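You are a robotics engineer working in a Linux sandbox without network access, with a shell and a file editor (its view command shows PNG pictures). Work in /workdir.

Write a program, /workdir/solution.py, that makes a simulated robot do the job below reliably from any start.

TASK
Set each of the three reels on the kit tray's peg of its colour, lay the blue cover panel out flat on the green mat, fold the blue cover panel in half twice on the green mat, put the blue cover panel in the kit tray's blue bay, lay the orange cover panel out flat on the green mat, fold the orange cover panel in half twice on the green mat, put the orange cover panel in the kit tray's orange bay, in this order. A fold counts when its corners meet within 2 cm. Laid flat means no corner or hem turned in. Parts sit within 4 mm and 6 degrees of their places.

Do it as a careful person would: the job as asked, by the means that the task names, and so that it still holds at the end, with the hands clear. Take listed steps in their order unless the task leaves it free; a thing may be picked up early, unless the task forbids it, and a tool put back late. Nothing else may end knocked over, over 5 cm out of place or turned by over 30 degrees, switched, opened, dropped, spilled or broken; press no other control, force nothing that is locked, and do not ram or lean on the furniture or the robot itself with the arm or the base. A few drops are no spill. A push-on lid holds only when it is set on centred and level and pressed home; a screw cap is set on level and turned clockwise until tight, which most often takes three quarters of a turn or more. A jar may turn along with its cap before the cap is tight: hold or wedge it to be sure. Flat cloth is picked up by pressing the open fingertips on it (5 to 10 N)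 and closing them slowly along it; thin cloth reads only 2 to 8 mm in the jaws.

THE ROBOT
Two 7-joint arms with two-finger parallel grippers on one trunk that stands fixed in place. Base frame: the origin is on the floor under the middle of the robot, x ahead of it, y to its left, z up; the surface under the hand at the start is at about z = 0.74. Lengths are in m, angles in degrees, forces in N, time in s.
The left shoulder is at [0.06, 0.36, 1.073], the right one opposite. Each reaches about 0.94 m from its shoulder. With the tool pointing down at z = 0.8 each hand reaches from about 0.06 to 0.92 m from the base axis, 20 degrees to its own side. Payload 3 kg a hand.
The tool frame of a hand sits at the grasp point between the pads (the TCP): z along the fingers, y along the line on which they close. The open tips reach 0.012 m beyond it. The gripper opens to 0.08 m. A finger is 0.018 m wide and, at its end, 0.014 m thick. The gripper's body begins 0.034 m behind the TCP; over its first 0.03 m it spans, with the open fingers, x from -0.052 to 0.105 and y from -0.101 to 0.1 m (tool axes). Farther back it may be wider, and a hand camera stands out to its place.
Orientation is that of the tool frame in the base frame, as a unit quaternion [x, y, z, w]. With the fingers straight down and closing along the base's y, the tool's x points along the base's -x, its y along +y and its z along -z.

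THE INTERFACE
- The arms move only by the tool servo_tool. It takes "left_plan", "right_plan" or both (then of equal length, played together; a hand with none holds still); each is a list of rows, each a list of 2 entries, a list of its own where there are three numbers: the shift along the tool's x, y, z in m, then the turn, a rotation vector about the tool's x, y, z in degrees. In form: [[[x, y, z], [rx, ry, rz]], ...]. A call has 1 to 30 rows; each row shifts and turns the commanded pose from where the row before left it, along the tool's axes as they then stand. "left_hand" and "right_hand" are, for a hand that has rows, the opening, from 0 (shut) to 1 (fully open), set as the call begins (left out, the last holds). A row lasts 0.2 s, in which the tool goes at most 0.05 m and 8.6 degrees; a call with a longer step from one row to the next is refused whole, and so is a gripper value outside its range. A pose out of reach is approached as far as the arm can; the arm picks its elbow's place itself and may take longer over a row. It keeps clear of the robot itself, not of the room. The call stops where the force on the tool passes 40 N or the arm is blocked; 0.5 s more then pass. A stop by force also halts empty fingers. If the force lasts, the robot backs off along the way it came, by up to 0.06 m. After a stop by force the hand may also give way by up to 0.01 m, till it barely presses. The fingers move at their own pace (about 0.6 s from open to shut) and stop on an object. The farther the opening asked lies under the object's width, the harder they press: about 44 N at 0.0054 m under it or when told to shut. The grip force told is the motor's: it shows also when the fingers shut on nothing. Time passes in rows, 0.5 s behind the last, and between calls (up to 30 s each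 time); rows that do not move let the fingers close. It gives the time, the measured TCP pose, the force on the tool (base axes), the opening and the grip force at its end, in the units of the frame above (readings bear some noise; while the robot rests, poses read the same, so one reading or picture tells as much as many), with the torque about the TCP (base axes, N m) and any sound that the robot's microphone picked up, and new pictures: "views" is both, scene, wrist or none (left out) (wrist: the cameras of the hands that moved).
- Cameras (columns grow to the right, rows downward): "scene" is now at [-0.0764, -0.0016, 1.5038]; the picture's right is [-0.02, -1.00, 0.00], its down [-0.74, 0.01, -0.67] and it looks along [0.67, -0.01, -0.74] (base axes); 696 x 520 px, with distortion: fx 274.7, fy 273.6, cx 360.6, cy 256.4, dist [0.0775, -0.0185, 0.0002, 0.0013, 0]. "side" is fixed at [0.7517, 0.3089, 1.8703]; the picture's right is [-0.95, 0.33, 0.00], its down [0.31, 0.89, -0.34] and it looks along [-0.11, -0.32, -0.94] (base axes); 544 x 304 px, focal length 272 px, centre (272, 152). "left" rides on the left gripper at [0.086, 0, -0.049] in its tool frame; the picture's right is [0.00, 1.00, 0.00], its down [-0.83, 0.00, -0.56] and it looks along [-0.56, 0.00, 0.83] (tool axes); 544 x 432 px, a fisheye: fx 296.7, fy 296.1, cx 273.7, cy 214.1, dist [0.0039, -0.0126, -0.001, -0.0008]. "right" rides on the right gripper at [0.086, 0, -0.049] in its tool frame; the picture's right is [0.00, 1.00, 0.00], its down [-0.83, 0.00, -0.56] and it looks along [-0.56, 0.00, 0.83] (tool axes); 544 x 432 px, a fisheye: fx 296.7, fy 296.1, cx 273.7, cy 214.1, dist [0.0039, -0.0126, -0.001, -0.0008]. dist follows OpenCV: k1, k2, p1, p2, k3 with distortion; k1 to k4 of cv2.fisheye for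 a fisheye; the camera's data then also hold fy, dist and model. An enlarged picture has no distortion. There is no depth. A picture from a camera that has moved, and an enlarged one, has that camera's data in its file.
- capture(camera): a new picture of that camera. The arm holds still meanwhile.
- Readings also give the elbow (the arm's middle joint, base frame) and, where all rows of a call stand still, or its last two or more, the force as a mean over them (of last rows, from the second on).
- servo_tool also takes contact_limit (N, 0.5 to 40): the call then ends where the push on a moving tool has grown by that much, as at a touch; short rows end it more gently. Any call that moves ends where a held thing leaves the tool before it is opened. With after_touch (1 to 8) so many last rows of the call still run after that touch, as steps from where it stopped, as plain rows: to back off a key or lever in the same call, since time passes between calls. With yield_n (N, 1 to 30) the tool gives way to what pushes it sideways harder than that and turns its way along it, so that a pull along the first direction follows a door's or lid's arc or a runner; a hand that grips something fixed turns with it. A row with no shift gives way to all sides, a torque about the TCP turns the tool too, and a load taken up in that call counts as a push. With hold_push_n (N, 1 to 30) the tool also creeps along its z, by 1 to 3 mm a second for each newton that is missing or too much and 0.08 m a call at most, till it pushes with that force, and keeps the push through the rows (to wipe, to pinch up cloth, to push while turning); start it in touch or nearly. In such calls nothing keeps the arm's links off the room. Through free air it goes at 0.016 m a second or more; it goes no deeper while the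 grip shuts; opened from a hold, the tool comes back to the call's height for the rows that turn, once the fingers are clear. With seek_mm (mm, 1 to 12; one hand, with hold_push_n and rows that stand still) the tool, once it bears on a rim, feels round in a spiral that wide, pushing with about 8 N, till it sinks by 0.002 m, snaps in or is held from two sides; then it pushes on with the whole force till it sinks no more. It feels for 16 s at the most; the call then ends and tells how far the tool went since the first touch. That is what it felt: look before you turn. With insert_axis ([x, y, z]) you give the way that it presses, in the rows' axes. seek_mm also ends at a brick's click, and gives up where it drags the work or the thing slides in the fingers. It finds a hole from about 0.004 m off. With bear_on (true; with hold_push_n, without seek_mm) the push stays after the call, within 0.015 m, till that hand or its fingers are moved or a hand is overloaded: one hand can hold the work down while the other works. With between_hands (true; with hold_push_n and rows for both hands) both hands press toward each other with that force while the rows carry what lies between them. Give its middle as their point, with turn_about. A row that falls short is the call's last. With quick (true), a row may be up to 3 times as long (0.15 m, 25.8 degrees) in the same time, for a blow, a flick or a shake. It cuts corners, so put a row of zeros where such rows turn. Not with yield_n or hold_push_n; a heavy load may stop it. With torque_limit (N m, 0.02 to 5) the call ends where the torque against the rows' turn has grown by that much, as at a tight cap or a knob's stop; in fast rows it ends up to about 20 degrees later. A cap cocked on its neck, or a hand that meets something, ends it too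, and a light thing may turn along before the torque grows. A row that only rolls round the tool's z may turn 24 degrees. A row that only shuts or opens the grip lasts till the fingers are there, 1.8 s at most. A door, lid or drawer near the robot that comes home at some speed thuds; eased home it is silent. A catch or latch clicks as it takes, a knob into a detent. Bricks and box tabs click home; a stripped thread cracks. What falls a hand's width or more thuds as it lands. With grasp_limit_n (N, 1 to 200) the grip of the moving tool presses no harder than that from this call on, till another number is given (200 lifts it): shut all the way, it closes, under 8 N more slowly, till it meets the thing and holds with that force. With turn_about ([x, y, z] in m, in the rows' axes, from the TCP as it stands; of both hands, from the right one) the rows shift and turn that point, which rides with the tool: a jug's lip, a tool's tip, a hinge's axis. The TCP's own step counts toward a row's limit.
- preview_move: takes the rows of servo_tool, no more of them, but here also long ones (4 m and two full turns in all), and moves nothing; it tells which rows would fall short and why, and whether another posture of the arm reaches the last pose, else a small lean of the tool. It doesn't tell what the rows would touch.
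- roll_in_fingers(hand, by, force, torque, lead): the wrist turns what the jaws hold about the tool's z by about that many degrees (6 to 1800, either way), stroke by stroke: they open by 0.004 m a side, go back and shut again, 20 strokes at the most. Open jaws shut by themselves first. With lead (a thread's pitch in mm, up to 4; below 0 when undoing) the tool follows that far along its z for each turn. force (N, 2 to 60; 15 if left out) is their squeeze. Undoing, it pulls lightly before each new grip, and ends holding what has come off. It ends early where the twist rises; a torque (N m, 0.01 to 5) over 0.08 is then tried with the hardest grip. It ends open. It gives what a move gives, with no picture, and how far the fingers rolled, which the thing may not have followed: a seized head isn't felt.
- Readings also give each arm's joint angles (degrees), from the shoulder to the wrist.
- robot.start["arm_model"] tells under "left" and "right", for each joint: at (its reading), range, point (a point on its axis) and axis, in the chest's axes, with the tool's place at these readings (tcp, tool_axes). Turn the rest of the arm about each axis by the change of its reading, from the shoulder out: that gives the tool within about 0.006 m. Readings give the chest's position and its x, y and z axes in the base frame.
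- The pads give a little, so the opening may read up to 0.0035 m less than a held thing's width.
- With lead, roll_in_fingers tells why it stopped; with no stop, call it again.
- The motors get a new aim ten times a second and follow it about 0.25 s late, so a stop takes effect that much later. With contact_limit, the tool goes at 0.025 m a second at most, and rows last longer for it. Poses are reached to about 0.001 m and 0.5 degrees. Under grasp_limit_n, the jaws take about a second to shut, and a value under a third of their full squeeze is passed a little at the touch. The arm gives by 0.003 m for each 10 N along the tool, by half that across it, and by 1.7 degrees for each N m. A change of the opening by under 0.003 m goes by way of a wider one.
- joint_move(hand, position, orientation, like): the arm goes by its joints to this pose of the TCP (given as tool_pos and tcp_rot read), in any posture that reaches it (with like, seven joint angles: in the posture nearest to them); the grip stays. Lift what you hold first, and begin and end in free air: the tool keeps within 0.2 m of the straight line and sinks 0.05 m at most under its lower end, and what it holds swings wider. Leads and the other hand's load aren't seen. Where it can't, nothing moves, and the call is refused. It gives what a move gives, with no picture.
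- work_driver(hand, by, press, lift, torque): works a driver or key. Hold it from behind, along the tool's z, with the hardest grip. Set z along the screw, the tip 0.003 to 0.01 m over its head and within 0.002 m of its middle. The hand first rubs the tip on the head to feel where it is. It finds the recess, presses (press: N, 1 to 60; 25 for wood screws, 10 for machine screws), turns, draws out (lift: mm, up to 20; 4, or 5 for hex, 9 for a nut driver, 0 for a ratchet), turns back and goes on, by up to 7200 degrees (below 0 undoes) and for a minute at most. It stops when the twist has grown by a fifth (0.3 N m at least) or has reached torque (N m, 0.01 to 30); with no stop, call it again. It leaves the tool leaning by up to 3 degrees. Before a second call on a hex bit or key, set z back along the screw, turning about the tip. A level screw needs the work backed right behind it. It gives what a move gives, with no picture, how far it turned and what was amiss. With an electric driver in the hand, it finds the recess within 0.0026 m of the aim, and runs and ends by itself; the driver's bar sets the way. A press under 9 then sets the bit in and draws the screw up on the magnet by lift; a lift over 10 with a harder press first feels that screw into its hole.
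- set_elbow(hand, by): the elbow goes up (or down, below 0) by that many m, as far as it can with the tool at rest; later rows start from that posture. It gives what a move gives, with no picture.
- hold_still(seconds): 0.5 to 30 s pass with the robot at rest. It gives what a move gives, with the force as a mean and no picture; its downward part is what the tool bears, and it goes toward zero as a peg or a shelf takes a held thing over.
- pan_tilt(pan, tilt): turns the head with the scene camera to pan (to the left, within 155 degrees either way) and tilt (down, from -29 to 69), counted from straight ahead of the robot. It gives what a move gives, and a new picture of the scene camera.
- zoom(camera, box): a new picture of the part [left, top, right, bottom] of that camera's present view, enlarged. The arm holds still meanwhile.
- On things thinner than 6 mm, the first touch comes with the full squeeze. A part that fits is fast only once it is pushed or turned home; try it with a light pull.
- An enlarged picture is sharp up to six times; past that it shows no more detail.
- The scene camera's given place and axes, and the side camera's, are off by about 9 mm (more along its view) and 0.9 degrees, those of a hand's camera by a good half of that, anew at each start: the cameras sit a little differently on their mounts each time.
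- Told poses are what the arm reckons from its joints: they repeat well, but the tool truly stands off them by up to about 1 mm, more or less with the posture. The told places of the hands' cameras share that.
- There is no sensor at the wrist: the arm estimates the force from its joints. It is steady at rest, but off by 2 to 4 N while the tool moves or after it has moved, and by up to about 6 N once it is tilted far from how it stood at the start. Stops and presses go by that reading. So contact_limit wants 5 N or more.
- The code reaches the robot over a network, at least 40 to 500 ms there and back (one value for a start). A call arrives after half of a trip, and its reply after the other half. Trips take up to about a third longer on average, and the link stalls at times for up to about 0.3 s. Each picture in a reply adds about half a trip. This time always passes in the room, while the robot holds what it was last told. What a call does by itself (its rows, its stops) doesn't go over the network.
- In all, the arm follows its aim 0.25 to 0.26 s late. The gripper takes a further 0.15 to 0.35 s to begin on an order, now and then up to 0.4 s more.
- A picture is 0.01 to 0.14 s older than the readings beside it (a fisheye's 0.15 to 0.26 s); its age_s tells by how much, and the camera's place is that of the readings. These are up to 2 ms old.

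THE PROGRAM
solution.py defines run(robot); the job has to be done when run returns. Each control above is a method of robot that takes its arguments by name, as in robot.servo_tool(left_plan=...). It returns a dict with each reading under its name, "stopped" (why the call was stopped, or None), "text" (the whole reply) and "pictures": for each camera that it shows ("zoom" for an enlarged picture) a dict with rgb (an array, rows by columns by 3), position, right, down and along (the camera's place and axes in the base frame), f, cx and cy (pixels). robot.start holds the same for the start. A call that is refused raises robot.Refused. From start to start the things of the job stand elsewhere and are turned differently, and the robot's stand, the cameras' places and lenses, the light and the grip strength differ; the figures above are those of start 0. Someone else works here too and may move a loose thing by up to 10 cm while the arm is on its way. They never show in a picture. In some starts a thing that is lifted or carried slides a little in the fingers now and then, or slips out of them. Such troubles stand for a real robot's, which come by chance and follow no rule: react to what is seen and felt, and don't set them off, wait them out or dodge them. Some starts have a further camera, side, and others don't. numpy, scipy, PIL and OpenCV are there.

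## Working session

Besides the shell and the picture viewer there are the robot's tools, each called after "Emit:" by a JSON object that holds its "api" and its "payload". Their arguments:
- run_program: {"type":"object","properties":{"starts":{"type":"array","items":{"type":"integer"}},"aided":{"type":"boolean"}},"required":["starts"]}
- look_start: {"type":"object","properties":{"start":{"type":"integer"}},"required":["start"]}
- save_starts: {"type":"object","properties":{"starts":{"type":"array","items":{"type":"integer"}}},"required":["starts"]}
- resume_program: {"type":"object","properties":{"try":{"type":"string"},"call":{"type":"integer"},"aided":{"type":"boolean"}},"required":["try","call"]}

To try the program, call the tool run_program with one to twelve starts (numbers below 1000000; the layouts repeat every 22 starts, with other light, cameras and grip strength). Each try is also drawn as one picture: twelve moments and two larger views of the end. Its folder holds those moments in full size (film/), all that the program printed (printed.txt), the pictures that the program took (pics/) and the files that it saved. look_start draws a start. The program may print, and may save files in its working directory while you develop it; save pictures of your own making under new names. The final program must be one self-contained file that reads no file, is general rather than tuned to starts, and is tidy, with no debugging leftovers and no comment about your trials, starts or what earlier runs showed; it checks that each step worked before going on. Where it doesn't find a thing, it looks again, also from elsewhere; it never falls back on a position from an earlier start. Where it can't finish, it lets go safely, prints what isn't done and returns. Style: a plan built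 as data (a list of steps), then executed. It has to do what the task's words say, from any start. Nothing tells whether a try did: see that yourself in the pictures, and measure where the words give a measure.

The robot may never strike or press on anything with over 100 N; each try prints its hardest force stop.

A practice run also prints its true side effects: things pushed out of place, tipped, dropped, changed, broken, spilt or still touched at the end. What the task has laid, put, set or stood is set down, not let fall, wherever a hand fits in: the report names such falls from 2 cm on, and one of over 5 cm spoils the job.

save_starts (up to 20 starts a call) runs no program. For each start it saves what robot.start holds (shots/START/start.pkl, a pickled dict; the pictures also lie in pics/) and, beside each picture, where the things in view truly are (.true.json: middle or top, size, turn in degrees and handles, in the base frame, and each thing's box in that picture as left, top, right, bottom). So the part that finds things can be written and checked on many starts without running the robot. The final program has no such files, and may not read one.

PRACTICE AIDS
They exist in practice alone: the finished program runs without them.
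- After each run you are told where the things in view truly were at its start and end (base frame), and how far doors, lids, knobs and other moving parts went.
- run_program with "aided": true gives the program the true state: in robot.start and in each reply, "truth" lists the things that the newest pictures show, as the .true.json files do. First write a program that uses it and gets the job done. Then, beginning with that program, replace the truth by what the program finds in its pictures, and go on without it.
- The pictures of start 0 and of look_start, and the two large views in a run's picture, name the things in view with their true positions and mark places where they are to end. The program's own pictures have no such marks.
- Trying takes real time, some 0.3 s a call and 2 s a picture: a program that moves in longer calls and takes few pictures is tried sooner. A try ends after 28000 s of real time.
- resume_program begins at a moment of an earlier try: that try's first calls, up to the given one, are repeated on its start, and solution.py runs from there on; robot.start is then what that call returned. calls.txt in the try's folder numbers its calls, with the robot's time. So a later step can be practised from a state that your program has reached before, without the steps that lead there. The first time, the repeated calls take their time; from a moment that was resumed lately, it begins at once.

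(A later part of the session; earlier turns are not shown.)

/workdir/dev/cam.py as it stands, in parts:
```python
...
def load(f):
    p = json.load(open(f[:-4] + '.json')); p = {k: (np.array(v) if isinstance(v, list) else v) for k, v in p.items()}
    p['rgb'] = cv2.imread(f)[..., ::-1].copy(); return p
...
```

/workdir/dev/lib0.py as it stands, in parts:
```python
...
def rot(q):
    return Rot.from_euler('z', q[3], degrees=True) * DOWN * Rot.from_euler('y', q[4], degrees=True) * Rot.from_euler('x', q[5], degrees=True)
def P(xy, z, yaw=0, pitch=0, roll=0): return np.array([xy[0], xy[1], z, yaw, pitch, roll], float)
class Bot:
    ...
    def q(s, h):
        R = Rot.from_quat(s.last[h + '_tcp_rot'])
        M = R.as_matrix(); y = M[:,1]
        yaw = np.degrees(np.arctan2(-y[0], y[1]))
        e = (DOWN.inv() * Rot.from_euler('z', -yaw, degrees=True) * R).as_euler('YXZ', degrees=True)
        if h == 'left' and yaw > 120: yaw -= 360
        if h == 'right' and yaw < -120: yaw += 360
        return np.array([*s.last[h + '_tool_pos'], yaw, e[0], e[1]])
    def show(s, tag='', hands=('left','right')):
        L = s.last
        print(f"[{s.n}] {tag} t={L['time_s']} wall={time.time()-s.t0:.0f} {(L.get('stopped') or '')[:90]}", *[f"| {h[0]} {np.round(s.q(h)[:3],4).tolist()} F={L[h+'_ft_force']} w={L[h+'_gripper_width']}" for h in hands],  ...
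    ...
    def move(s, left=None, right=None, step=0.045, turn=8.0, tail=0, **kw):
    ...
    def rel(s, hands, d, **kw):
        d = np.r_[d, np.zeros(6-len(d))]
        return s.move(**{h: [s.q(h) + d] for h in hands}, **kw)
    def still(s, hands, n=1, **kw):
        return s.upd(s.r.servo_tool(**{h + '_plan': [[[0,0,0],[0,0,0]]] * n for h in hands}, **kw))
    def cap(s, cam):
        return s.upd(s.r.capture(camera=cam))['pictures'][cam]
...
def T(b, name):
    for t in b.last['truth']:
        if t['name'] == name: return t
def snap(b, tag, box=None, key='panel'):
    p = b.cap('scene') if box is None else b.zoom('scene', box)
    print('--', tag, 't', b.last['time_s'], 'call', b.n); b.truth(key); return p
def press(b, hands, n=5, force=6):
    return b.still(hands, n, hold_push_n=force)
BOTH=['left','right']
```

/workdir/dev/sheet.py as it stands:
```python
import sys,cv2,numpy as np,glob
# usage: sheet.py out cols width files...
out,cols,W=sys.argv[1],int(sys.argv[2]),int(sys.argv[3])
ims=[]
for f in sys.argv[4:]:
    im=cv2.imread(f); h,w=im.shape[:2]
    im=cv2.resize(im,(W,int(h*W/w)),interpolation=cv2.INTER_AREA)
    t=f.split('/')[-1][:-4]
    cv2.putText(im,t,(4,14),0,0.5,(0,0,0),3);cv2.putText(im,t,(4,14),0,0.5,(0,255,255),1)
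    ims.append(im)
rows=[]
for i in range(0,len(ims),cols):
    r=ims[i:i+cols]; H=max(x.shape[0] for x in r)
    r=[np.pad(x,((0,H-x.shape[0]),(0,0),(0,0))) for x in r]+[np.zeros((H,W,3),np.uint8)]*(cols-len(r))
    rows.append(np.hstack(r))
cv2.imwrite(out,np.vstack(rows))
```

View /workdir/dev/s.png

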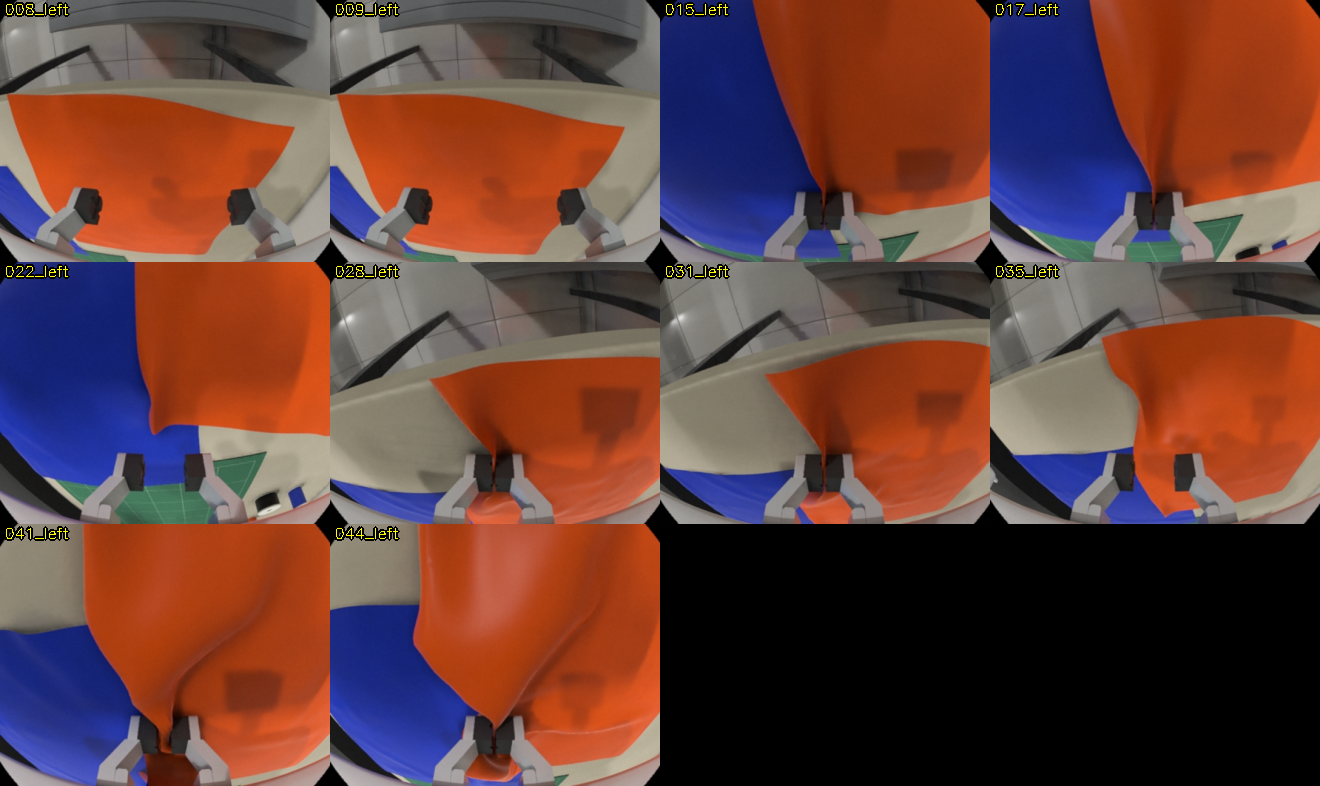

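```bash
cd /workdir; cat >> dev/lib0.py <<'E'
def unit(v): return np.asarray(v,float)/np.linalg.norm(v)
def ang(v): return np.degrees(np.arctan2(v[1],v[0]))
def box_of(pic, xy, half=0.25):
    pts=np.array([[xy[0]+a*half,xy[1]+c*half,0.742] for a in (-1,1) for c in (-1,1)])-pic['position']
    u=pic['cx']+pic['f']*(pts@pic['right'])/(pts@pic['along']); v=pic['cy']+pic['f']*(pts@pic['down'])/(pts@pic['along'])
    return [int(u.min()),int(v.min()),int(u.max()),int(v.max())]
def pinch(b, poses, w=0.05, force=7):
    H=list(poses)
    up=lambda q,z: np.r_[q[:2],z,q[3:]]
    b.move(**{h:[up(q,q[2]+0.05),up(q,q[2]+0.012)] for h,q in poses.items()}, **{h+'_hand':w/0.08 for h in H})
    b.move(**{h:[up(q,q[2]+0.0005)] for h,q in poses.items()}, step=0.008)
    press(b,H,3,force)
    b.still(H,1,hold_push_n=force,**{h+'_hand':0.0 for h in H})
    if min(b.last[h+'_grasp_force'] for h in H)<25: b.still(H,2,**{h+'_hand':0.0 for h in H})
    b.show('pinch',H)
def park(b, mat):
    b.move(left=[np.r_[b.q('left')[:2],0.88,b.q('left')[3:]],P([mat[0]+0.05,mat[1]+0.33],1.0,-90)], right=[np.r_[b.q('right')[:2],0.88,b.q('right')[3:]],P([mat[0]+0.05,mat[1]-0.3],1.0,90)])
E
cat > dev/e4.py <<'E'
def run(robot):
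    b = Bot(robot); mat=np.array(T(b,'green mat')['top'][:2]); BOX=box_of(robot.start['pictures']['scene'],mat)
    O=np.array(T(b,'orange cover panel')['centre'][:2]); C=np.array(T(b,'blue cover panel')['own_corners'])[:,:2]
    p=O+[0.04,0.10]
    b.move(left=[P(p,0.85,-45),P(p,0.77,-45)], right=[P([0.5,-0.2],1.0),P([0.42,-0.15],0.95,0)])
    b.move(left=[P(p,0.754,-45)], step=0.01)
    press(b,['left'],3)
    b.rel(['left'],[0.06,0.08,0], step=0.02, hold_push_n=5); b.show('drag')
    b.rel(['left'],[0,0,0.06])
    e=unit(C[2]-C[1]); a=ang(e); n=np.array([-e[1],e[0]])
    L=C[2]-0.02*e+0.003*n; R=C[2]-0.20*e+0.003*n
    b.move(left=[P(L+[0.03,0.03],0.85,a-180)],right=[P(R-[0.03,0.03],0.85,a)])
    pinch(b,dict(left=P(L,0.755,a-180),right=P(R,0.755,a)))
    b.rel(BOTH,[0,0,0.02],step=0.01); b.show('lift')
    Lg=mat+[0.12,-0.165]; Rg=mat+[-0.06,-0.165]
    f=np.array([0.0,0.22])
    b.move(left=[P(Lg+f+[0.01,0],0.775,-180),P(Lg,0.775,-180),P(Lg-[0,0.01],0.758,-180)],right=[P(Rg+f+[0.01,0],0.775,0),P(Rg,0.775,0),P(Rg-[0,0.01],0.758,0)],step=0.025); b.show('dragged')
    b.cap('left'); b.cap('right')
    b.still(BOTH,1,left_hand=0.3,right_hand=0.3)
    b.rel(BOTH,[0,-0.03,0.003],step=0.015)
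    b.rel(BOTH,[0,0,0.04])
    park(b,mat)
    snap(b,'laid',BOX,'blue cover')
E
cat dev/lib0.py dev/e4.py > solution.py
```

```text
(no output)
```

Emit:
{"api": "run_program", "payload": {"starts": [18,6], "aided": true}}

```text
start 18: the program ran to its end; ended at 26 s after 13 calls; force stops 0; side effects: none; picture: runs/010_start18/film.png
truly, at the start (base frame, m): kit tray middle [0.573, -0.461, 0.775], turned 93.0 degrees; orange thread reel middle [0.721, -0.237, 0.765], turned -95.0 degrees; blue thread reel middle [0.789, -0.08, 0.765], turned 156.0 degrees; elastic reel middle [0.707, -0.064, 0.757], turned -94.0 degrees; blue cover panel middle [0.401, 0.231, 0.738], its own corners [[0.272, 0.398, 0.693], [0.281, 0.058, 0.713], [0.547, 0.068, 0.742], [0.524, 0.409, 0.741]], 98% lying open; green mat top [0.49, -0.085, 0.742], turned -90.0 degrees; kit tray's blue bay top [0.688, -0.454, 0.744], turned 93.0 degrees; orange cover panel middle [0.664, 0.266, 0.741], its own corners [[0.789, 0.074, 0.74], [0.827, 0.413, 0.74], [0.548, 0.452, 0.741], [0.51, 0.113, 0.743]], 100% lying open; kit tray's orange bay top [0.458, -0.467, 0.744], turned 93.0 degrees
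truly, at the end (base frame, m): kit tray middle [0.573, -0.461, 0.775], turned 93.0 degrees; orange thread reel middle [0.721, -0.237, 0.765], turned -95.0 degrees; blue thread reel middle [0.789, -0.08, 0.765], turned 156.0 degrees; elastic reel middle [0.707, -0.064, 0.757], turned -94.0 degrees; blue cover panel middle [0.399, 0.22, 0.738], its own corners [[0.279, 0.383, 0.685], [0.285, 0.045, 0.715], [0.546, 0.061, 0.742], [0.518, 0.4, 0.741]], 95% lying open; green mat top [0.49, -0.085, 0.742], turned -90.0 degrees; kit tray's blue bay top [0.688, -0.454, 0.744], turned 93.0 degrees; orange cover panel middle [0.724, 0.345, 0.74], its own corners [[0.848, 0.152, 0.74], [0.887, 0.491, 0.74], [0.608, 0.531, 0.74], [0.569, 0.192, 0.74]], 100% lying open; kit tray's orange bay top [0.458, -0.467, 0.744], turned 93.0 degrees
truly, parts that move: top grey cabinet drawer slides from 0 (shut) to 315 (open) mm: 0 at the start, 0 to 0 on the way, 0 at the end; second grey cabinet drawer slides from 0 (shut) to 315 (open) mm: 0 at the start, 0 to 0 on the way, 0 at the end
[4] drag t=6.4 wall=15  | l [0.7641, 0.4452, 0.7533] F=[-0.5, -2.6, 5.3] w=0.0799 | r [0.4201, -0.151, 0.9496] F=[-0.1, -2.0, -0.7] w=0.0799
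[11] pinch t=22.2 wall=48  | l [0.528, 0.0702, 0.755] F=[1.4, 2.3, 5.0] w=0.0 | r [0.3468, 0.064, 0.7553] F=[-0.8, -0.2, 7.0] w=0.0
[12] lift t=23.2 wall=53  | l [0.5272, 0.07, 0.7728] F=[0.2, -0.9, 1.1] w=0.0 | r [0.3461, 0.063, 0.7714] F=[-0.3, 0.1, -1.3] w=0.0
SHORT left [ 6.20000e-01 -3.10000e-02  7.75000e-01 -1.80115e+02 -2.29000e-01
  1.14000e-01] [   0.61    -0.26     0.758 -180.       0.       0.   ] ['right hand out of reach, approached as far as the arm can: row 6 (row 6: the arm would meet the other arm; short by 0.022 m and 0.0 degrees)', "left joints allow a turn about the tool's z of: [90.0, -130.0]", "right joints allow a turn about the tool's z of: [120.0, -300.0]"]

start 6: the program ran to its end; ended at 33 s after 19 calls; force stops 0; side effects: none; picture: runs/010_start6/film.png
truly, at the start (base frame, m): kit tray middle [0.602, -0.413, 0.775], turned -95.0 degrees; orange thread reel middle [0.634, -0.15, 0.765], turned 151.0 degrees; blue thread reel middle [0.659, -0.08, 0.765], turned -173.0 degrees; elastic reel middle [0.727, 0.016, 0.757], turned 134.0 degrees; blue cover panel middle [0.361, 0.309, 0.739], its own corners [[0.219, 0.458, 0.688], [0.246, 0.123, 0.738], [0.524, 0.163, 0.74], [0.465, 0.499, 0.741]], 100% lying open; green mat top [0.44, -0.035, 0.742], turned -90.0 degrees; kit tray's blue bay top [0.487, -0.403, 0.744], turned -95.0 degrees; orange cover panel middle [0.625, 0.292, 0.741], its own corners [[0.743, 0.096, 0.74], [0.793, 0.433, 0.74], [0.515, 0.482, 0.741], [0.466, 0.145, 0.742]], 100% lying open; kit tray's orange bay top [0.717, -0.423, 0.744], turned -95.0 degrees
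truly, at the end (base frame, m): kit tray middle [0.602, -0.413, 0.775], turned -95.0 degrees; orange thread reel middle [0.634, -0.15, 0.765], turned 151.0 degrees; blue thread reel middle [0.659, -0.08, 0.765], turned -173.0 degrees; elastic reel middle [0.727, 0.016, 0.757], turned 134.0 degrees; blue cover panel middle [0.5, -0.027, 0.743], its own corners [[0.422, 0.189, 0.742], [0.314, -0.135, 0.744], [0.576, -0.222, 0.747], [0.684, 0.084, 0.742]], 100% lying open; green mat top [0.44, -0.035, 0.742], turned -90.0 degrees; kit tray's blue bay top [0.487, -0.403, 0.744], turned -95.0 degrees; orange cover panel middle [0.687, 0.361, 0.74], its own corners [[0.822, 0.176, 0.74], [0.841, 0.517, 0.74], [0.559, 0.54, 0.741], [0.542, 0.2, 0.744]], 100% lying open; kit tray's orange bay top [0.717, -0.423, 0.744], turned -95.0 degrees
truly, parts that move: top grey cabinet drawer slides from 0 (shut) to 315 (open) mm: 0 at the start, 0 to 0 on the way, 0 at the end; second grey cabinet drawer slides from 0 (shut) to 315 (open) mm: 0 at the start, 0 to 0 on the way, 0 at the end
[4] drag t=6.4 wall=16  | l [0.7253, 0.4718, 0.7545] F=[-1.4, -3.1, 5.6] w=0.08 | r [0.4195, -0.1508, 0.9494] F=[1.1, -1.4, -0.2] w=0.08
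[10] pinch t=18.4 wall=36  | l [0.5055, 0.1628, 0.7589] F=[0.1, -0.1, 7.9] w=0.0023 | r [0.3259, 0.1386, 0.7553] F=[0.4, 2.3, 7.3] w=0.0
[11] lift t=19.3 wall=41  | l [0.5045, 0.163, 0.7754] F=[1.6, -1.2, 0.2] w=0.0016 | r [0.326, 0.1377, 0.7726] F=[0.9, 0.2, 0.4] w=0.0
[12] dragged t=23.6 wall=73  | l [0.5623, -0.2087, 0.7614] F=[2.6, 2.9, 5.8] w=0.0016 | r [0.3793, -0.2099, 0.7573] F=[2.2, 0.7, 0.0] w=0.0
-- laid t 32.5 call 19
   TRUE blue c [0.5, -0.027, 0.743] [[0.422, 0.189, 0.742], [0.314, -0.135, 0.744], [0.576, -0.222, 0.747], [0.684, 0.084, 0.742]] top 0.756 open 1.0 d(mm) [341, 276, 324, 282, 438, 429]
```

```bash
cd /workdir; python3 dev/sheet.py dev/s.png 3 400 $(ls runs/01[01]*/pics/*.png | grep -v /000_)
```

```text
(no output)
```

View /workdir/dev/s.png

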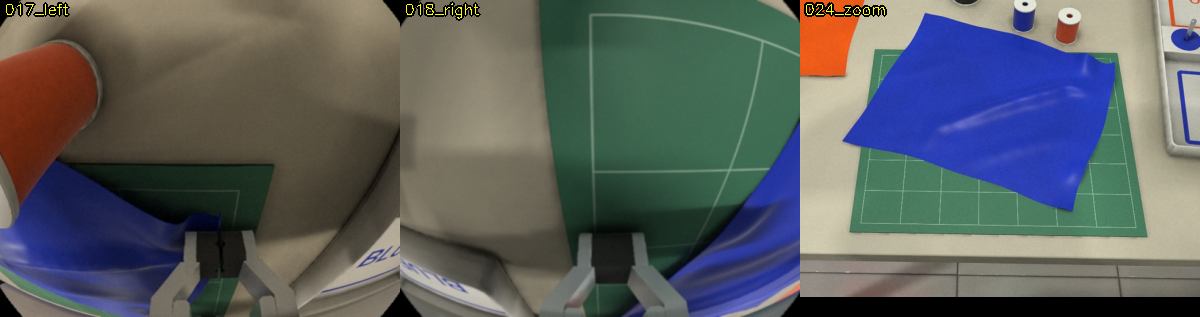

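```bash
cd /workdir; cat > dev/e3.py <<'E'
def run(robot):
    b = Bot(robot); H=['right']
    b.still(BOTH,1)
    for frac,w,ins in ((0.3,0.06,0.005),(0.7,0.05,0.05)):
        b.cap('scene'); C=np.array(T(b,'blue cover panel')['own_corners'])[:,:2]
        e=C[2]-C[1]; n=np.array([-e[1],e[0]])/np.linalg.norm(e); yaw=ang(e)
        xy=C[1]+frac*e+n*ins
        b.move(right=[P(xy,0.85,yaw),P(xy,0.77,yaw)],right_hand=w/0.08)
        b.move(right=[P(xy,0.7555,yaw)],step=0.01)
        press(b,H,4,8); b.show('press',H)
        b.cap('right')
        for f in (0.66,0.33,0):
            r=b.still(H,3,hold_push_n=8,right_hand=f*w/0.08); b.show(f'pinch {w}',H); print(r['right_grasp_force'], r['right_moment'], r['right_tcp_rot'])
            b.cap('right')
        b.still(H,4,right_hand=w/0.08); b.show('open',H)
        b.rel(H,[0,0,0.05],step=0.02)
E
cat dev/lib0.py dev/e3.py > solution.py
```

```text
(no output)
```

Emit:
{"api": "resume_program", "payload": {"try": "runs/010_start6", "call": 19, "aided": true}}

```text
start 6: the program ran to its end; ended at 63 s after 27 calls; force stops 1, the hardest at 40 N; side effects: none; picture: runs/011_start6/film.png
truly, at the start (base frame, m): kit tray middle [0.602, -0.413, 0.775], turned -95.0 degrees; orange thread reel middle [0.634, -0.15, 0.765], turned 151.0 degrees; blue thread reel middle [0.659, -0.08, 0.765], turned -173.0 degrees; elastic reel middle [0.727, 0.016, 0.757], turned 134.0 degrees; blue cover panel middle [0.361, 0.309, 0.739], its own corners [[0.219, 0.458, 0.688], [0.246, 0.123, 0.738], [0.524, 0.163, 0.74], [0.465, 0.499, 0.741]], 100% lying open; green mat top [0.44, -0.035, 0.742], turned -90.0 degrees; kit tray's blue bay top [0.487, -0.403, 0.744], turned -95.0 degrees; orange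 cover panel middle [0.625, 0.292, 0.741], its own corners [[0.743, 0.096, 0.74], [0.793, 0.433, 0.74], [0.515, 0.482, 0.741], [0.466, 0.145, 0.742]], 100% lying open; kit tray's orange bay top [0.717, -0.423, 0.744], turned -95.0 degrees
truly, at the end (base frame, m): kit tray middle [0.602, -0.413, 0.775], turned -95.0 degrees; orange thread reel middle [0.634, -0.15, 0.765], turned 151.0 degrees; blue thread reel middle [0.659, -0.08, 0.765], turned -173.0 degrees; elastic reel middle [0.727, 0.016, 0.757], turned 134.0 degrees; blue cover panel middle [0.485, -0.054, 0.744], its own corners [[0.405, 0.159, 0.742], [0.341, -0.166, 0.742], [0.555, -0.248, 0.746], [0.667, 0.056, 0.742]], 97% lying open; green mat top [0.44, -0.035, 0.742], turned -90.0 degrees; kit tray's blue bay top [0.487, -0.403, 0.744], turned -95.0 degrees; orange cover panel middle [0.687, 0.361, 0.74], its own corners [[0.822, 0.176, 0.74], [0.841, 0.517, 0.74], [0.559, 0.54, 0.741], [0.542, 0.2, 0.744]], 100% lying open; kit tray's orange bay top [0.717, -0.423, 0.744], turned -95.0 degrees
truly, parts that move: top grey cabinet drawer slides from 0 (shut) to 315 (open) mm: 0 at the start, 0 to 0 on the way, 0 at the end; second grey cabinet drawer slides from 0 (shut) to 315 (open) mm: 0 at the start, 0 to 0 on the way, 0 at the end
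[5] press t=39.7 wall=9  | r [0.395, -0.1572, 0.7551] F=[0.6, -1.7, 6.8] w=0.0597
[7] pinch 0.06 t=41.4 wall=14  | r [0.395, -0.1554, 0.7548] F=[-0.4, 1.2, 8.0] w=0.0398
0.1 [0.0, -0.06, -0.05] [0.156, 0.988, 0.005, 0.003]
[9] pinch 0.06 t=43.8 wall=21  | r [0.395, -0.1554, 0.755] F=[0.1, -1.1, 13.2] w=0.0178
0.0 [0.17, -0.01, -0.1] [0.156, 0.988, 0.001, 0.004]
[11] pinch 0.06 t=45.9 wall=27  | r [0.3947, -0.1552, 0.755] F=[-1.6, 1.1, 13.9] w=0.002
22.3 [0.27, 0.11, 0.03] [0.156, 0.988, 0.003, 0.003]
[13] open t=47.2 wall=32 stopped in row 1 (right hand): the force on the tool passed its limit at 40 N (the reading | r [0.394, -0.1564, 0.7552] F=[-0.9, -1.0, 5.3] w=0.0022
[18] press t=52.6 wall=43  | r [0.4995, -0.172, 0.7553] F=[-5.5, -3.5, 14.2] w=0.0495
[20] pinch 0.05 t=54.7 wall=49  | r [0.4998, -0.1713, 0.7554] F=[1.7, 1.3, 6.6] w=0.033
0.0 [-0.04, 0.09, -0.09] [0.167, 0.986, 0.001, 0.002]
[22] pinch 0.05 t=57.3 wall=55  | r [0.4988, -0.1719, 0.7556] F=[-0.2, 0.7, 3.8] w=0.0165
0.0 [-0.15, -0.06, -0.1] [0.167, 0.986, 0.0, 0.002]
[24] pinch 0.05 t=59.5 wall=60  | r [0.4985, -0.1718, 0.7557] F=[0.9, 1.9, 1.2] w=0.0018
29.3 [-0.2, 0.06, -0.08] [0.167, 0.986, 0.0, 0.002]
[26] open t=62.0 wall=66  | r [0.4987, -0.1719, 0.7557] F=[1.2, 0.4, 1.6] w=0.0495
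```

```bash
cd /workdir; python3 dev/sheet.py dev/s.png 4 340 $(ls runs/011*/pics/*right.png | grep -v /000_ | tail -8)
```

```text
(no output)
```

View /workdir/dev/s.png

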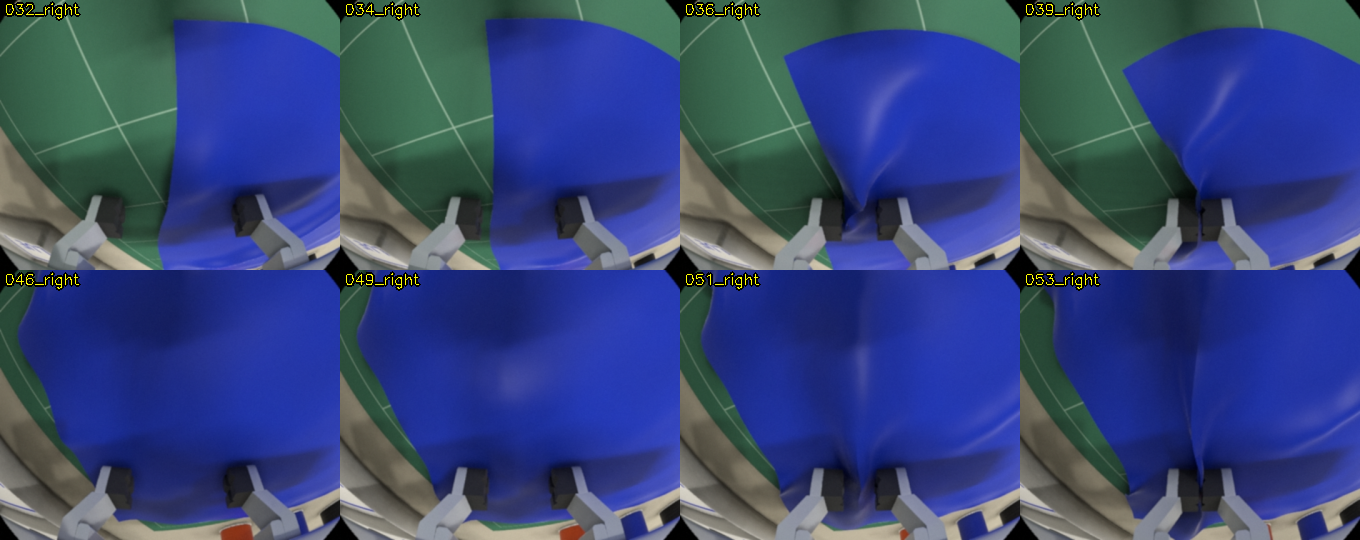

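Emit:
{"api": "save_starts", "payload": {"starts": [40,62,84,106,128,150,172]}}

```text
shots/40: start.pkl, pics/000_scene.true.json, pics/000_right.true.json, pics/000_left.true.json, pics/000_side.true.json
shots/62: start.pkl, pics/000_scene.true.json, pics/000_right.true.json, pics/000_left.true.json, pics/000_side.true.json
shots/84: start.pkl, pics/000_scene.true.json, pics/000_right.true.json, pics/000_left.true.json, pics/000_side.true.json
shots/106: start.pkl, pics/000_scene.true.json, pics/000_right.true.json, pics/000_left.true.json, pics/000_side.true.json
shots/128: start.pkl, pics/000_scene.true.json, pics/000_right.true.json, pics/000_left.true.json, pics/000_side.true.json
shots/150: start.pkl, pics/000_scene.true.json, pics/000_right.true.json, pics/000_left.true.json, pics/000_side.true.json
shots/172: start.pkl, pics/000_scene.true.json, pics/000_right.true.json, pics/000_left.true.json, pics/000_side.true.json
```

```bash
cd /workdir
python3 - <<'E' >> dev/lib0.py
import pickle
print('VAR =',{pickle.load(open(f'shots/{18+22*k}/start.pkl','rb'))['left_tool_pos'][0]:k for k in range(8)})
print("def variant(robot): return VAR.get(robot.start['left_tool_pos'][0],0)")
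E
cat >> dev/lib0.py <<'E'
def pinch(b, poses, w=0.06, force=8, stages=(0.66,0.33,0), pic=False):
    H=list(poses)
    up=lambda q,z: np.r_[q[:2],z,q[3:]]
    b.move(**{h:[up(q,q[2]+0.05),up(q,q[2]+0.015)] for h,q in poses.items()}, **{h+'_hand':w/0.08 for h in H})
    b.move(**{h:[up(q,q[2]+0.001)] for h,q in poses.items()}, step=0.008)
    press(b,H,4,force)
    for f in stages: b.still(H,1,hold_push_n=force,**{h+'_hand':f*w/0.08 for h in H})
    if min(b.last[h+'_grasp_force'] for h in H)<25: b.still(H,2,**{h+'_hand':0.0 for h in H})
    b.show('pinch',H)
def corners(b,name='blue cover panel'): return np.array(T(b,name)['own_corners'])[:,:2]
E
cat > dev/e4.py <<'E'
def run(robot):
    V=variant(robot); print('variant',V)
    b = Bot(robot); mat=np.array(T(b,'green mat')['top'][:2]); BOX=box_of(robot.start['pictures']['scene'],mat)
    O=np.array(T(b,'orange cover panel')['centre'][:2]); C=corners(b)
    st=(0.66,0.33,0) if V%2==0 else (0,)
    p=O+[0.04,0.10]
    b.move(left=[P(p,0.85,-45),P(p,0.77,-45)], right=[P([0.5,-0.2],1.0),P([0.42,-0.15],0.95,0)])
    b.move(left=[P(p,0.754,-45)], step=0.01)
    press(b,['left'],3)
    b.rel(['left'],[0.06,0.08,0], step=0.02, hold_push_n=5)
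    b.rel(['left'],[0,0,0.06])
    e=unit(C[2]-C[1]); a=ang(e); n=np.array([-e[1],e[0]]); PT=15
    L=C[2]-0.02*e+0.01*n; R=C[2]-0.20*e+0.01*n
    b.move(left=[P(L+[0.03,0.03],0.85,a-180,-PT)],right=[P(R-[0.03,0.03],0.85,a,-PT)])
    pinch(b,dict(left=P(L,0.757,a-180,-PT),right=P(R,0.757,a,-PT)),stages=st)
    Lg=mat+[0.12,-0.155]; Rg=mat+[-0.06,-0.155]
    f=np.array([0.01,0.22])
    b.rel(BOTH,[0,-0.01,0.02],step=0.01)
    b.move(left=[P(Lg+f,0.775,-180,-PT),P(Lg,0.775,-180,-PT),P(Lg-[0,0.015],0.76,-180,-PT)],right=[P(Rg+f,0.775,0,-PT),P(Rg,0.775,0,-PT),P(Rg-[0,0.015],0.76,0,-PT)],step=0.025); b.show('dragged')
    b.still(BOTH,1,left_hand=0.3,right_hand=0.3)
    b.rel(BOTH,[0,-0.04,0.002],step=0.015)
    b.rel(BOTH,[0,0,0.04])
    park(b,mat)
    snap(b,'laid',BOX,'blue cover')
    # fold 1
    C=corners(b); N=(C[0]+C[1])/2; F=(C[2]+C[3])/2; e=unit(F-N); a=ang(e); PT=10
    L=F-0.018*e; R=N+0.018*e; d=np.linalg.norm(L-R)/2
    b.move(left=[P(L+[0.03,0.1],0.87,a-180,-PT)],right=[P(R-[0.03,0.1],0.87,a,-PT)])
    pinch(b,dict(left=P(L,0.757,a-180,-PT),right=P(R,0.757,a,-PT)),w=0.055,stages=st)
    way=[(0,0.80),(0,0.915),(-0.10,0.92),(-0.06,0.885),(0.06,0.77),(0.075,0.76)]
    b.move(left=[P(mat+[d,y],z,-180,-PT) for y,z in way],right=[P(mat+[-d,y],z,0,-PT) for y,z in way],step=0.025); b.show('laid')
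    b.still(BOTH,1,left_hand=0.3,right_hand=0.3)
    b.rel(BOTH,[0,0.04,0.005],step=0.015)
    b.rel(BOTH,[0,0,0.04])
    park(b,mat)
    snap(b,'fold1',BOX,'blue cover')
E
cat dev/lib0.py dev/e4.py > solution.py
python3 - <<'E'
exec(open('dev/lib0.py').read())
print(rot(P([0,0],0,0,-15)).as_matrix().round(2))
E
```

```text
[[-0.97  0.    0.26]
 [ 0.    1.    0.  ]
 [-0.26  0.   -0.97]]
```

Emit:
{"api": "run_program", "payload": {"starts": [18,40,62,84], "aided": true}}

```text
start 18: the program ran to its end; ended at 25 s after 14 calls; force stops 0; side effects: sk blue is still touched; picture: runs/013_start18/film.png
truly, at the start (base frame, m): kit tray middle [0.573, -0.461, 0.775], turned 93.0 degrees; orange thread reel middle [0.721, -0.237, 0.765], turned -95.0 degrees; blue thread reel middle [0.789, -0.08, 0.765], turned 156.0 degrees; elastic reel middle [0.707, -0.064, 0.757], turned -94.0 degrees; blue cover panel middle [0.401, 0.231, 0.738], its own corners [[0.272, 0.398, 0.693], [0.281, 0.058, 0.713], [0.547, 0.068, 0.742], [0.524, 0.409, 0.741]], 98% lying open; green mat top [0.49, -0.085, 0.742], turned -90.0 degrees; kit tray's blue bay top [0.688, -0.454, 0.744], turned 93.0 degrees; orange cover panel middle [0.664, 0.266, 0.741], its own corners [[0.789, 0.074, 0.74], [0.827, 0.413, 0.74], [0.548, 0.452, 0.741], [0.51, 0.113, 0.743]], 100% lying open; kit tray's orange bay top [0.458, -0.467, 0.744], turned 93.0 degrees
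truly, at the end (base frame, m): kit tray middle [0.573, -0.461, 0.775], turned 93.0 degrees; orange thread reel middle [0.721, -0.237, 0.765], turned -95.0 degrees; blue thread reel middle [0.789, -0.08, 0.765], turned 156.0 degrees; elastic reel middle [0.707, -0.064, 0.757], turned -94.0 degrees; blue cover panel middle [0.406, -0.047, 0.741], its own corners [[0.288, -0.003, 0.628], [0.404, -0.174, 0.746], [0.61, -0.11, 0.742], [0.408, 0.166, 0.742]], 81% lying open; green mat top [0.49, -0.085, 0.742], turned -90.0 degrees; kit tray's blue bay top [0.688, -0.454, 0.744], turned 93.0 degrees; orange cover panel middle [0.724, 0.345, 0.74], its own corners [[0.848, 0.152, 0.74], [0.887, 0.491, 0.74], [0.608, 0.531, 0.74], [0.569, 0.192, 0.74]], 100% lying open; kit tray's orange bay top [0.458, -0.467, 0.744], turned 93.0 degrees
truly, parts that move: top grey cabinet drawer slides from 0 (shut) to 315 (open) mm: 0 at the start, 0 to 0 on the way, 0 at the end; second grey cabinet drawer slides from 0 (shut) to 315 (open) mm: 0 at the start, 0 to 0 on the way, 0 at the end
variant 0
[12] pinch t=19.9 wall=31  | l [0.5271, 0.0773, 0.7568] F=[0.3, 2.6, 6.6] w=0.0 | r [0.3478, 0.0725, 0.7571] F=[-0.8, 1.1, 6.6] w=0.0016
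SHORT left [ 6.12000e-01 -1.66000e-01  7.75000e-01 -1.80326e+02 -1.49320e+01
 -1.53000e-01] [   0.61    -0.255    0.76  -180.     -15.       0.   ] ['left hand out of reach, approached as far as the arm can: row 13 (row 13: the arm is stretched; short by 0.025 m and 0.0 degrees)', "left joints allow a turn about the tool's z of: [70.0, -260.0]", "right joints allow a turn about the tool's z of: [0.0, -160.0]"]

start 40: the program ran to its end; ended at 23 s after 12 calls; force stops 0; side effects: sk blue is still touched; picture: runs/013_start40/film.png
truly, at the start (base frame, m): kit tray middle [0.573, -0.461, 0.775], turned 93.0 degrees; orange thread reel middle [0.721, -0.237, 0.765], turned -95.0 degrees; blue thread reel middle [0.789, -0.08, 0.765], turned 156.0 degrees; elastic reel middle [0.707, -0.064, 0.757], turned -94.0 degrees; blue cover panel middle [0.401, 0.231, 0.738], its own corners [[0.272, 0.398, 0.693], [0.281, 0.058, 0.713], [0.547, 0.068, 0.742], [0.524, 0.409, 0.741]], 98% lying open; green mat top [0.49, -0.085, 0.742], turned -90.0 degrees; kit tray's blue bay top [0.688, -0.454, 0.744], turned 93.0 degrees; orange cover panel middle [0.664, 0.266, 0.741], its own corners [[0.789, 0.074, 0.74], [0.827, 0.413, 0.74], [0.548, 0.452, 0.741], [0.51, 0.113, 0.743]], 100% lying open; kit tray's orange bay top [0.458, -0.467, 0.744], turned 93.0 degrees
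truly, at the end (base frame, m): kit tray middle [0.573, -0.461, 0.775], turned 93.0 degrees; orange thread reel middle [0.721, -0.237, 0.765], turned -95.0 degrees; blue thread reel middle [0.789, -0.08, 0.765], turned 156.0 degrees; elastic reel middle [0.707, -0.064, 0.757], turned -94.0 degrees; blue cover panel middle [0.491, -0.026, 0.745], its own corners [[0.338, 0.144, 0.74], [0.368, -0.196, 0.742], [0.63, -0.162, 0.76], [0.62, 0.147, 0.741]], 97% lying open; green mat top [0.49, -0.085, 0.742], turned -90.0 degrees; kit tray's blue bay top [0.688, -0.454, 0.744], turned 93.0 degrees; orange cover panel middle [0.724, 0.346, 0.74], its own corners [[0.848, 0.153, 0.74], [0.886, 0.493, 0.74], [0.607, 0.531, 0.739], [0.571, 0.193, 0.74]], 100% lying open; kit tray's orange bay top [0.458, -0.467, 0.744], turned 93.0 degrees
truly, parts that move: top grey cabinet drawer slides from 0 (shut) to 315 (open) mm: 0 at the start, 0 to 0 on the way, 0 at the end; second grey cabinet drawer slides from 0 (shut) to 315 (open) mm: 0 at the start, 0 to 0 on the way, 0 at the end
variant 1
[10] pinch t=17.1 wall=24  | l [0.527, 0.0787, 0.7572] F=[-1.2, 3.8, 7.0] w=0.0018 | r [0.348, 0.0716, 0.757] F=[0.3, -0.1, 10.7] w=0.0018
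SHORT left [ 6.13000e-01 -1.62000e-01  7.75000e-01 -1.80144e+02 -1.50610e+01
  2.05000e-01] [   0.61    -0.255    0.76  -180.     -15.       0.   ] ['left hand out of reach, approached as far as the arm can: row 12 (row 12: the arm is stretched; short by 0.004 m and 0.0 degrees)', "left joints allow a turn about the tool's z of: [70.0, -260.0]", "right joints allow a turn about the tool's z of: [0.0, -350.0]"]

start 62: the program ran to its end; ended at 29 s after 15 calls; force stops 0; side effects: sk blue is still touched; picture: runs/013_start62/film.png
truly, at the start (base frame, m): kit tray middle [0.573, -0.461, 0.775], turned 93.0 degrees; orange thread reel middle [0.721, -0.237, 0.765], turned -95.0 degrees; blue thread reel middle [0.789, -0.08, 0.765], turned 156.0 degrees; elastic reel middle [0.707, -0.064, 0.757], turned -94.0 degrees; blue cover panel middle [0.401, 0.231, 0.738], its own corners [[0.272, 0.398, 0.693], [0.281, 0.058, 0.713], [0.547, 0.068, 0.742], [0.524, 0.409, 0.741]], 98% lying open; green mat top [0.49, -0.085, 0.742], turned -90.0 degrees; kit tray's blue bay top [0.688, -0.454, 0.744], turned 93.0 degrees; orange cover panel middle [0.664, 0.266, 0.741], its own corners [[0.789, 0.074, 0.74], [0.827, 0.413, 0.74], [0.548, 0.452, 0.741], [0.51, 0.113, 0.743]], 100% lying open; kit tray's orange bay top [0.458, -0.467, 0.744], turned 93.0 degrees
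truly, at the end (base frame, m): kit tray middle [0.573, -0.461, 0.775], turned 93.0 degrees; orange thread reel middle [0.721, -0.237, 0.765], turned -95.0 degrees; blue thread reel middle [0.789, -0.08, 0.765], turned 156.0 degrees; elastic reel middle [0.707, -0.064, 0.757], turned -94.0 degrees; blue cover panel middle [0.482, -0.047, 0.746], its own corners [[0.323, 0.115, 0.742], [0.373, -0.222, 0.742], [0.626, -0.167, 0.761], [0.604, 0.13, 0.742]], 93% lying open; green mat top [0.49, -0.085, 0.742], turned -90.0 degrees; kit tray's blue bay top [0.688, -0.454, 0.744], turned 93.0 degrees; orange cover panel middle [0.724, 0.347, 0.74], its own corners [[0.848, 0.154, 0.74], [0.886, 0.494, 0.74], [0.607, 0.532, 0.738], [0.571, 0.193, 0.741]], 100% lying open; kit tray's orange bay top [0.458, -0.467, 0.744], turned 93.0 degrees
truly, parts that move: top grey cabinet drawer slides from 0 (shut) to 315 (open) mm: 0 at the start, 0 to 0 on the way, 0 at the end; second grey cabinet drawer slides from 0 (shut) to 315 (open) mm: 0 at the start, 0 to 0 on the way, 0 at the end
variant 2
[13] pinch t=23.9 wall=35  | l [0.5264, 0.0777, 0.7568] F=[1.4, 3.6, 7.4] w=0.0019 | r [0.3498, 0.072, 0.7571] F=[1.1, -1.3, 8.4] w=0.0034
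SHORT left [ 6.11000e-01 -1.67000e-01  7.75000e-01 -1.80085e+02 -1.44770e+01
 -2.34000e-01] [   0.61    -0.255    0.76  -180.     -15.       0.   ] ['left hand out of reach, approached as far as the arm can: row 13 (row 13: the arm is stretched; short by 0.025 m and 0.0 degrees)', "left joints allow a turn about the tool's z of: [70.0, -260.0]", "right joints allow a turn about the tool's z of: [0.0, -200.0]"]

start 84: the program ran to its end; ended at 23 s after 13 calls; force stops 0; side effects: sk blue is still touched; picture: runs/013_start84/film.png
truly, at the start (base frame, m): kit tray middle [0.573, -0.461, 0.775], turned 93.0 degrees; orange thread reel middle [0.721, -0.237, 0.765], turned -95.0 degrees; blue thread reel middle [0.789, -0.08, 0.765], turned 156.0 degrees; elastic reel middle [0.707, -0.064, 0.757], turned -94.0 degrees; blue cover panel middle [0.401, 0.231, 0.738], its own corners [[0.272, 0.398, 0.693], [0.281, 0.058, 0.713], [0.547, 0.068, 0.742], [0.524, 0.409, 0.741]], 98% lying open; green mat top [0.49, -0.085, 0.742], turned -90.0 degrees; kit tray's blue bay top [0.688, -0.454, 0.744], turned 93.0 degrees; orange cover panel middle [0.664, 0.266, 0.741], its own corners [[0.789, 0.074, 0.74], [0.827, 0.413, 0.74], [0.548, 0.452, 0.741], [0.51, 0.113, 0.743]], 100% lying open; kit tray's orange bay top [0.458, -0.467, 0.744], turned 93.0 degrees
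truly, at the end (base frame, m): kit tray middle [0.573, -0.461, 0.775], turned 93.0 degrees; orange thread reel middle [0.721, -0.237, 0.765], turned -95.0 degrees; blue thread reel middle [0.789, -0.08, 0.765], turned 156.0 degrees; elastic reel middle [0.707, -0.064, 0.757], turned -94.0 degrees; blue cover panel middle [0.481, -0.045, 0.746], its own corners [[0.319, 0.115, 0.742], [0.411, -0.158, 0.742], [0.628, -0.166, 0.76], [0.599, 0.131, 0.747]], 92% lying open; green mat top [0.49, -0.085, 0.742], turned -90.0 degrees; kit tray's blue bay top [0.688, -0.454, 0.744], turned 93.0 degrees; orange cover panel middle [0.725, 0.343, 0.74], its own corners [[0.853, 0.153, 0.74], [0.884, 0.493, 0.74], [0.604, 0.526, 0.741], [0.575, 0.186, 0.741]], 100% lying open; kit tray's orange bay top [0.458, -0.467, 0.744], turned 93.0 degrees
truly, parts that move: top grey cabinet drawer slides from 0 (shut) to 315 (open) mm: 0 at the start, 0 to 0 on the way, 0 at the end; second grey cabinet drawer slides from 0 (shut) to 315 (open) mm: 0 at the start, 0 to 0 on the way, 0 at the end
variant 3
[11] pinch t=18.3 wall=25  | l [0.5271, 0.0785, 0.7575] F=[0.8, 6.1, 8.9] w=0.0018 | r [0.3484, 0.073, 0.7577] F=[0.6, 2.0, 8.6] w=0.0018
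SHORT left [ 6.11000e-01 -1.66000e-01  7.76000e-01 -1.80084e+02 -1.49320e+01
 -2.34000e-01] [   0.61    -0.255    0.76  -180.     -15.       0.   ] ['left hand out of reach, approached as far as the arm can: row 13 (row 13: the arm is stretched; short by 0.026 m and 0.0 degrees)', "left joints allow a turn about the tool's z of: [70.0, -260.0]", "right joints allow a turn about the tool's z of: [0.0, -190.0]"]
```

```bash
cd /workdir; python3 dev/sheet.py dev/s.png 4 340 $(ls runs/012*/pics/*.png | grep -v /000_)
```

```text
ls: cannot access 'runs/012*/pics/*.png': No such file or directory
Traceback (most recent call last):
  File "/workdir/dev/sheet.py", line 16, in <module>
    cv2.imwrite(out,np.vstack(rows))
                    ~~~~~~~~~^^^^^^
ValueError: need at least one array to concatenate
```

View /workdir/dev/s.png

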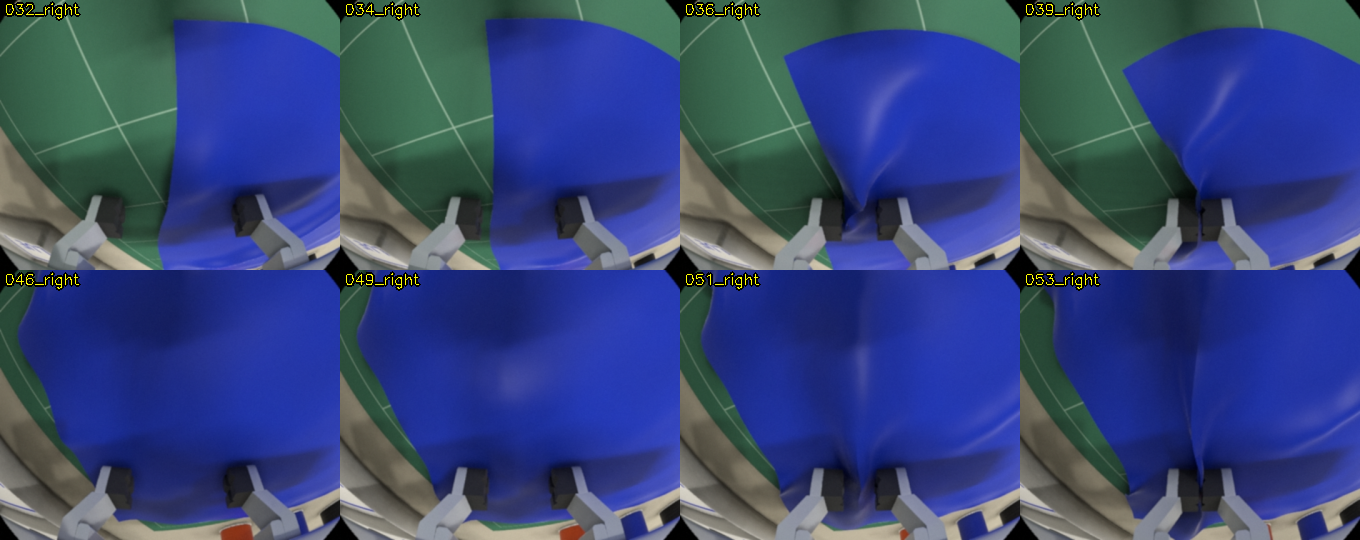

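```bash
cd /workdir; cat > dev/last.sh <<'E'
#!/bin/bash
# contact sheet of the newest run call's own pictures: cols width [pattern] [run]
N=$(ls runs | sort | tail -1 | cut -c1-3); [ -n "$4" ] && N=$4
python3 dev/sheet.py dev/s.png ${1:-3} ${2:-400} $(ls -v runs/${N}_*/pics/*${3}*.png | grep -v /000_); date
E
sed -i "s|t=f.split('/')\[-1\]\[:-4\]|t=f.split('/')[1].split('start')[-1]+':'+f.split('/')[-1][:-4]|" dev/sheet.py
cat >> dev/lib0.py <<'E'
def drag(b,h,p,yaw,d,dyaw=0,z=0.754,force=5,speed=0.1):
    b.move(**{h:[P(p,0.83,yaw),P(p,z+0.015,yaw)],h+'_hand':1.0})
    b.move(**{h:[P(p,z,yaw)]}, step=0.008)
    press(b,[h],3,force)
    b.rel([h],[d[0],d[1],0,dyaw], step=speed*0.2, hold_push_n=force); b.show('drag',[h])
    b.rel([h],[0,0,0.06])
def fold1(b,mat,st,PT=8):
    C=corners(b); N=(C[0]+C[1])/2; F=(C[2]+C[3])/2; e=unit(F-N); a=ang(e)
    L=F-0.018*e; R=N+0.018*e; d=np.linalg.norm(L-R)/2
    b.move(left=[P(L+[0.03,0.1],0.87,a-180,-PT)],right=[P(R-[0.03,0.1],0.87,a,-PT)])
    pinch(b,dict(left=P(L,0.756,a-180,-PT),right=P(R,0.756,a,-PT)),w=0.055,stages=st)
    way=[(0,0.80),(0,0.915),(-0.10,0.92),(-0.06,0.885),(0.06,0.77),(0.075,0.76)]
    b.move(left=[P(mat+[d,y],z,-180,-PT) for y,z in way],right=[P(mat+[-d,y],z,0,-PT) for y,z in way],step=0.025); b.show('laid')
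    b.still(BOTH,1,left_hand=0.3,right_hand=0.3)
    b.rel(BOTH,[0,0.04,0.005],step=0.015)
    b.rel(BOTH,[0,0,0.04])
    park(b,mat)
E
cat > dev/e4.py <<'E'
def run(robot):
    V=variant(robot); print('variant',V)
    b = Bot(robot); mat=np.array(T(b,'green mat')['top'][:2]); BOX=box_of(robot.start['pictures']['scene'],mat)
    O=np.array(T(b,'orange cover panel')['centre'][:2]); C=corners(b)
    st=(0.66,0.33,0) if V%2==0 else (0,)
    speed,force=[(0.025,5),(0.04,5),(0.025,8),(0.06,7)][V]
    b.move(right=[P([0.45,-0.2],0.95,90)])
    drag(b,'left',O+[0.04,0.10],-45,[0.09,0.06])
    a=ang(C[2]-C[1])
    drag(b,'left',(C[2]+C[3])/2-[0.03,0],a,[0.085,0],-a,speed=0.06)
    b.move(left=[P([0.5,0.35],0.95,-90)])
    b.cap('left'); C=corners(b); a=ang(C[2]-C[1]); p=(C[1]+C[2])/2+[0,0.02]
    drag(b,'right',p,90+a,mat+[0,-0.15]-p,-a,z=0.7555,force=force,speed=speed)
    park(b,mat)
    snap(b,'laid',BOX,'blue cover')
    fold1(b,mat,st)
    snap(b,'fold1',BOX,'blue cover')
E
cat dev/lib0.py dev/e4.py > solution.py
```

```text
(no output)
```

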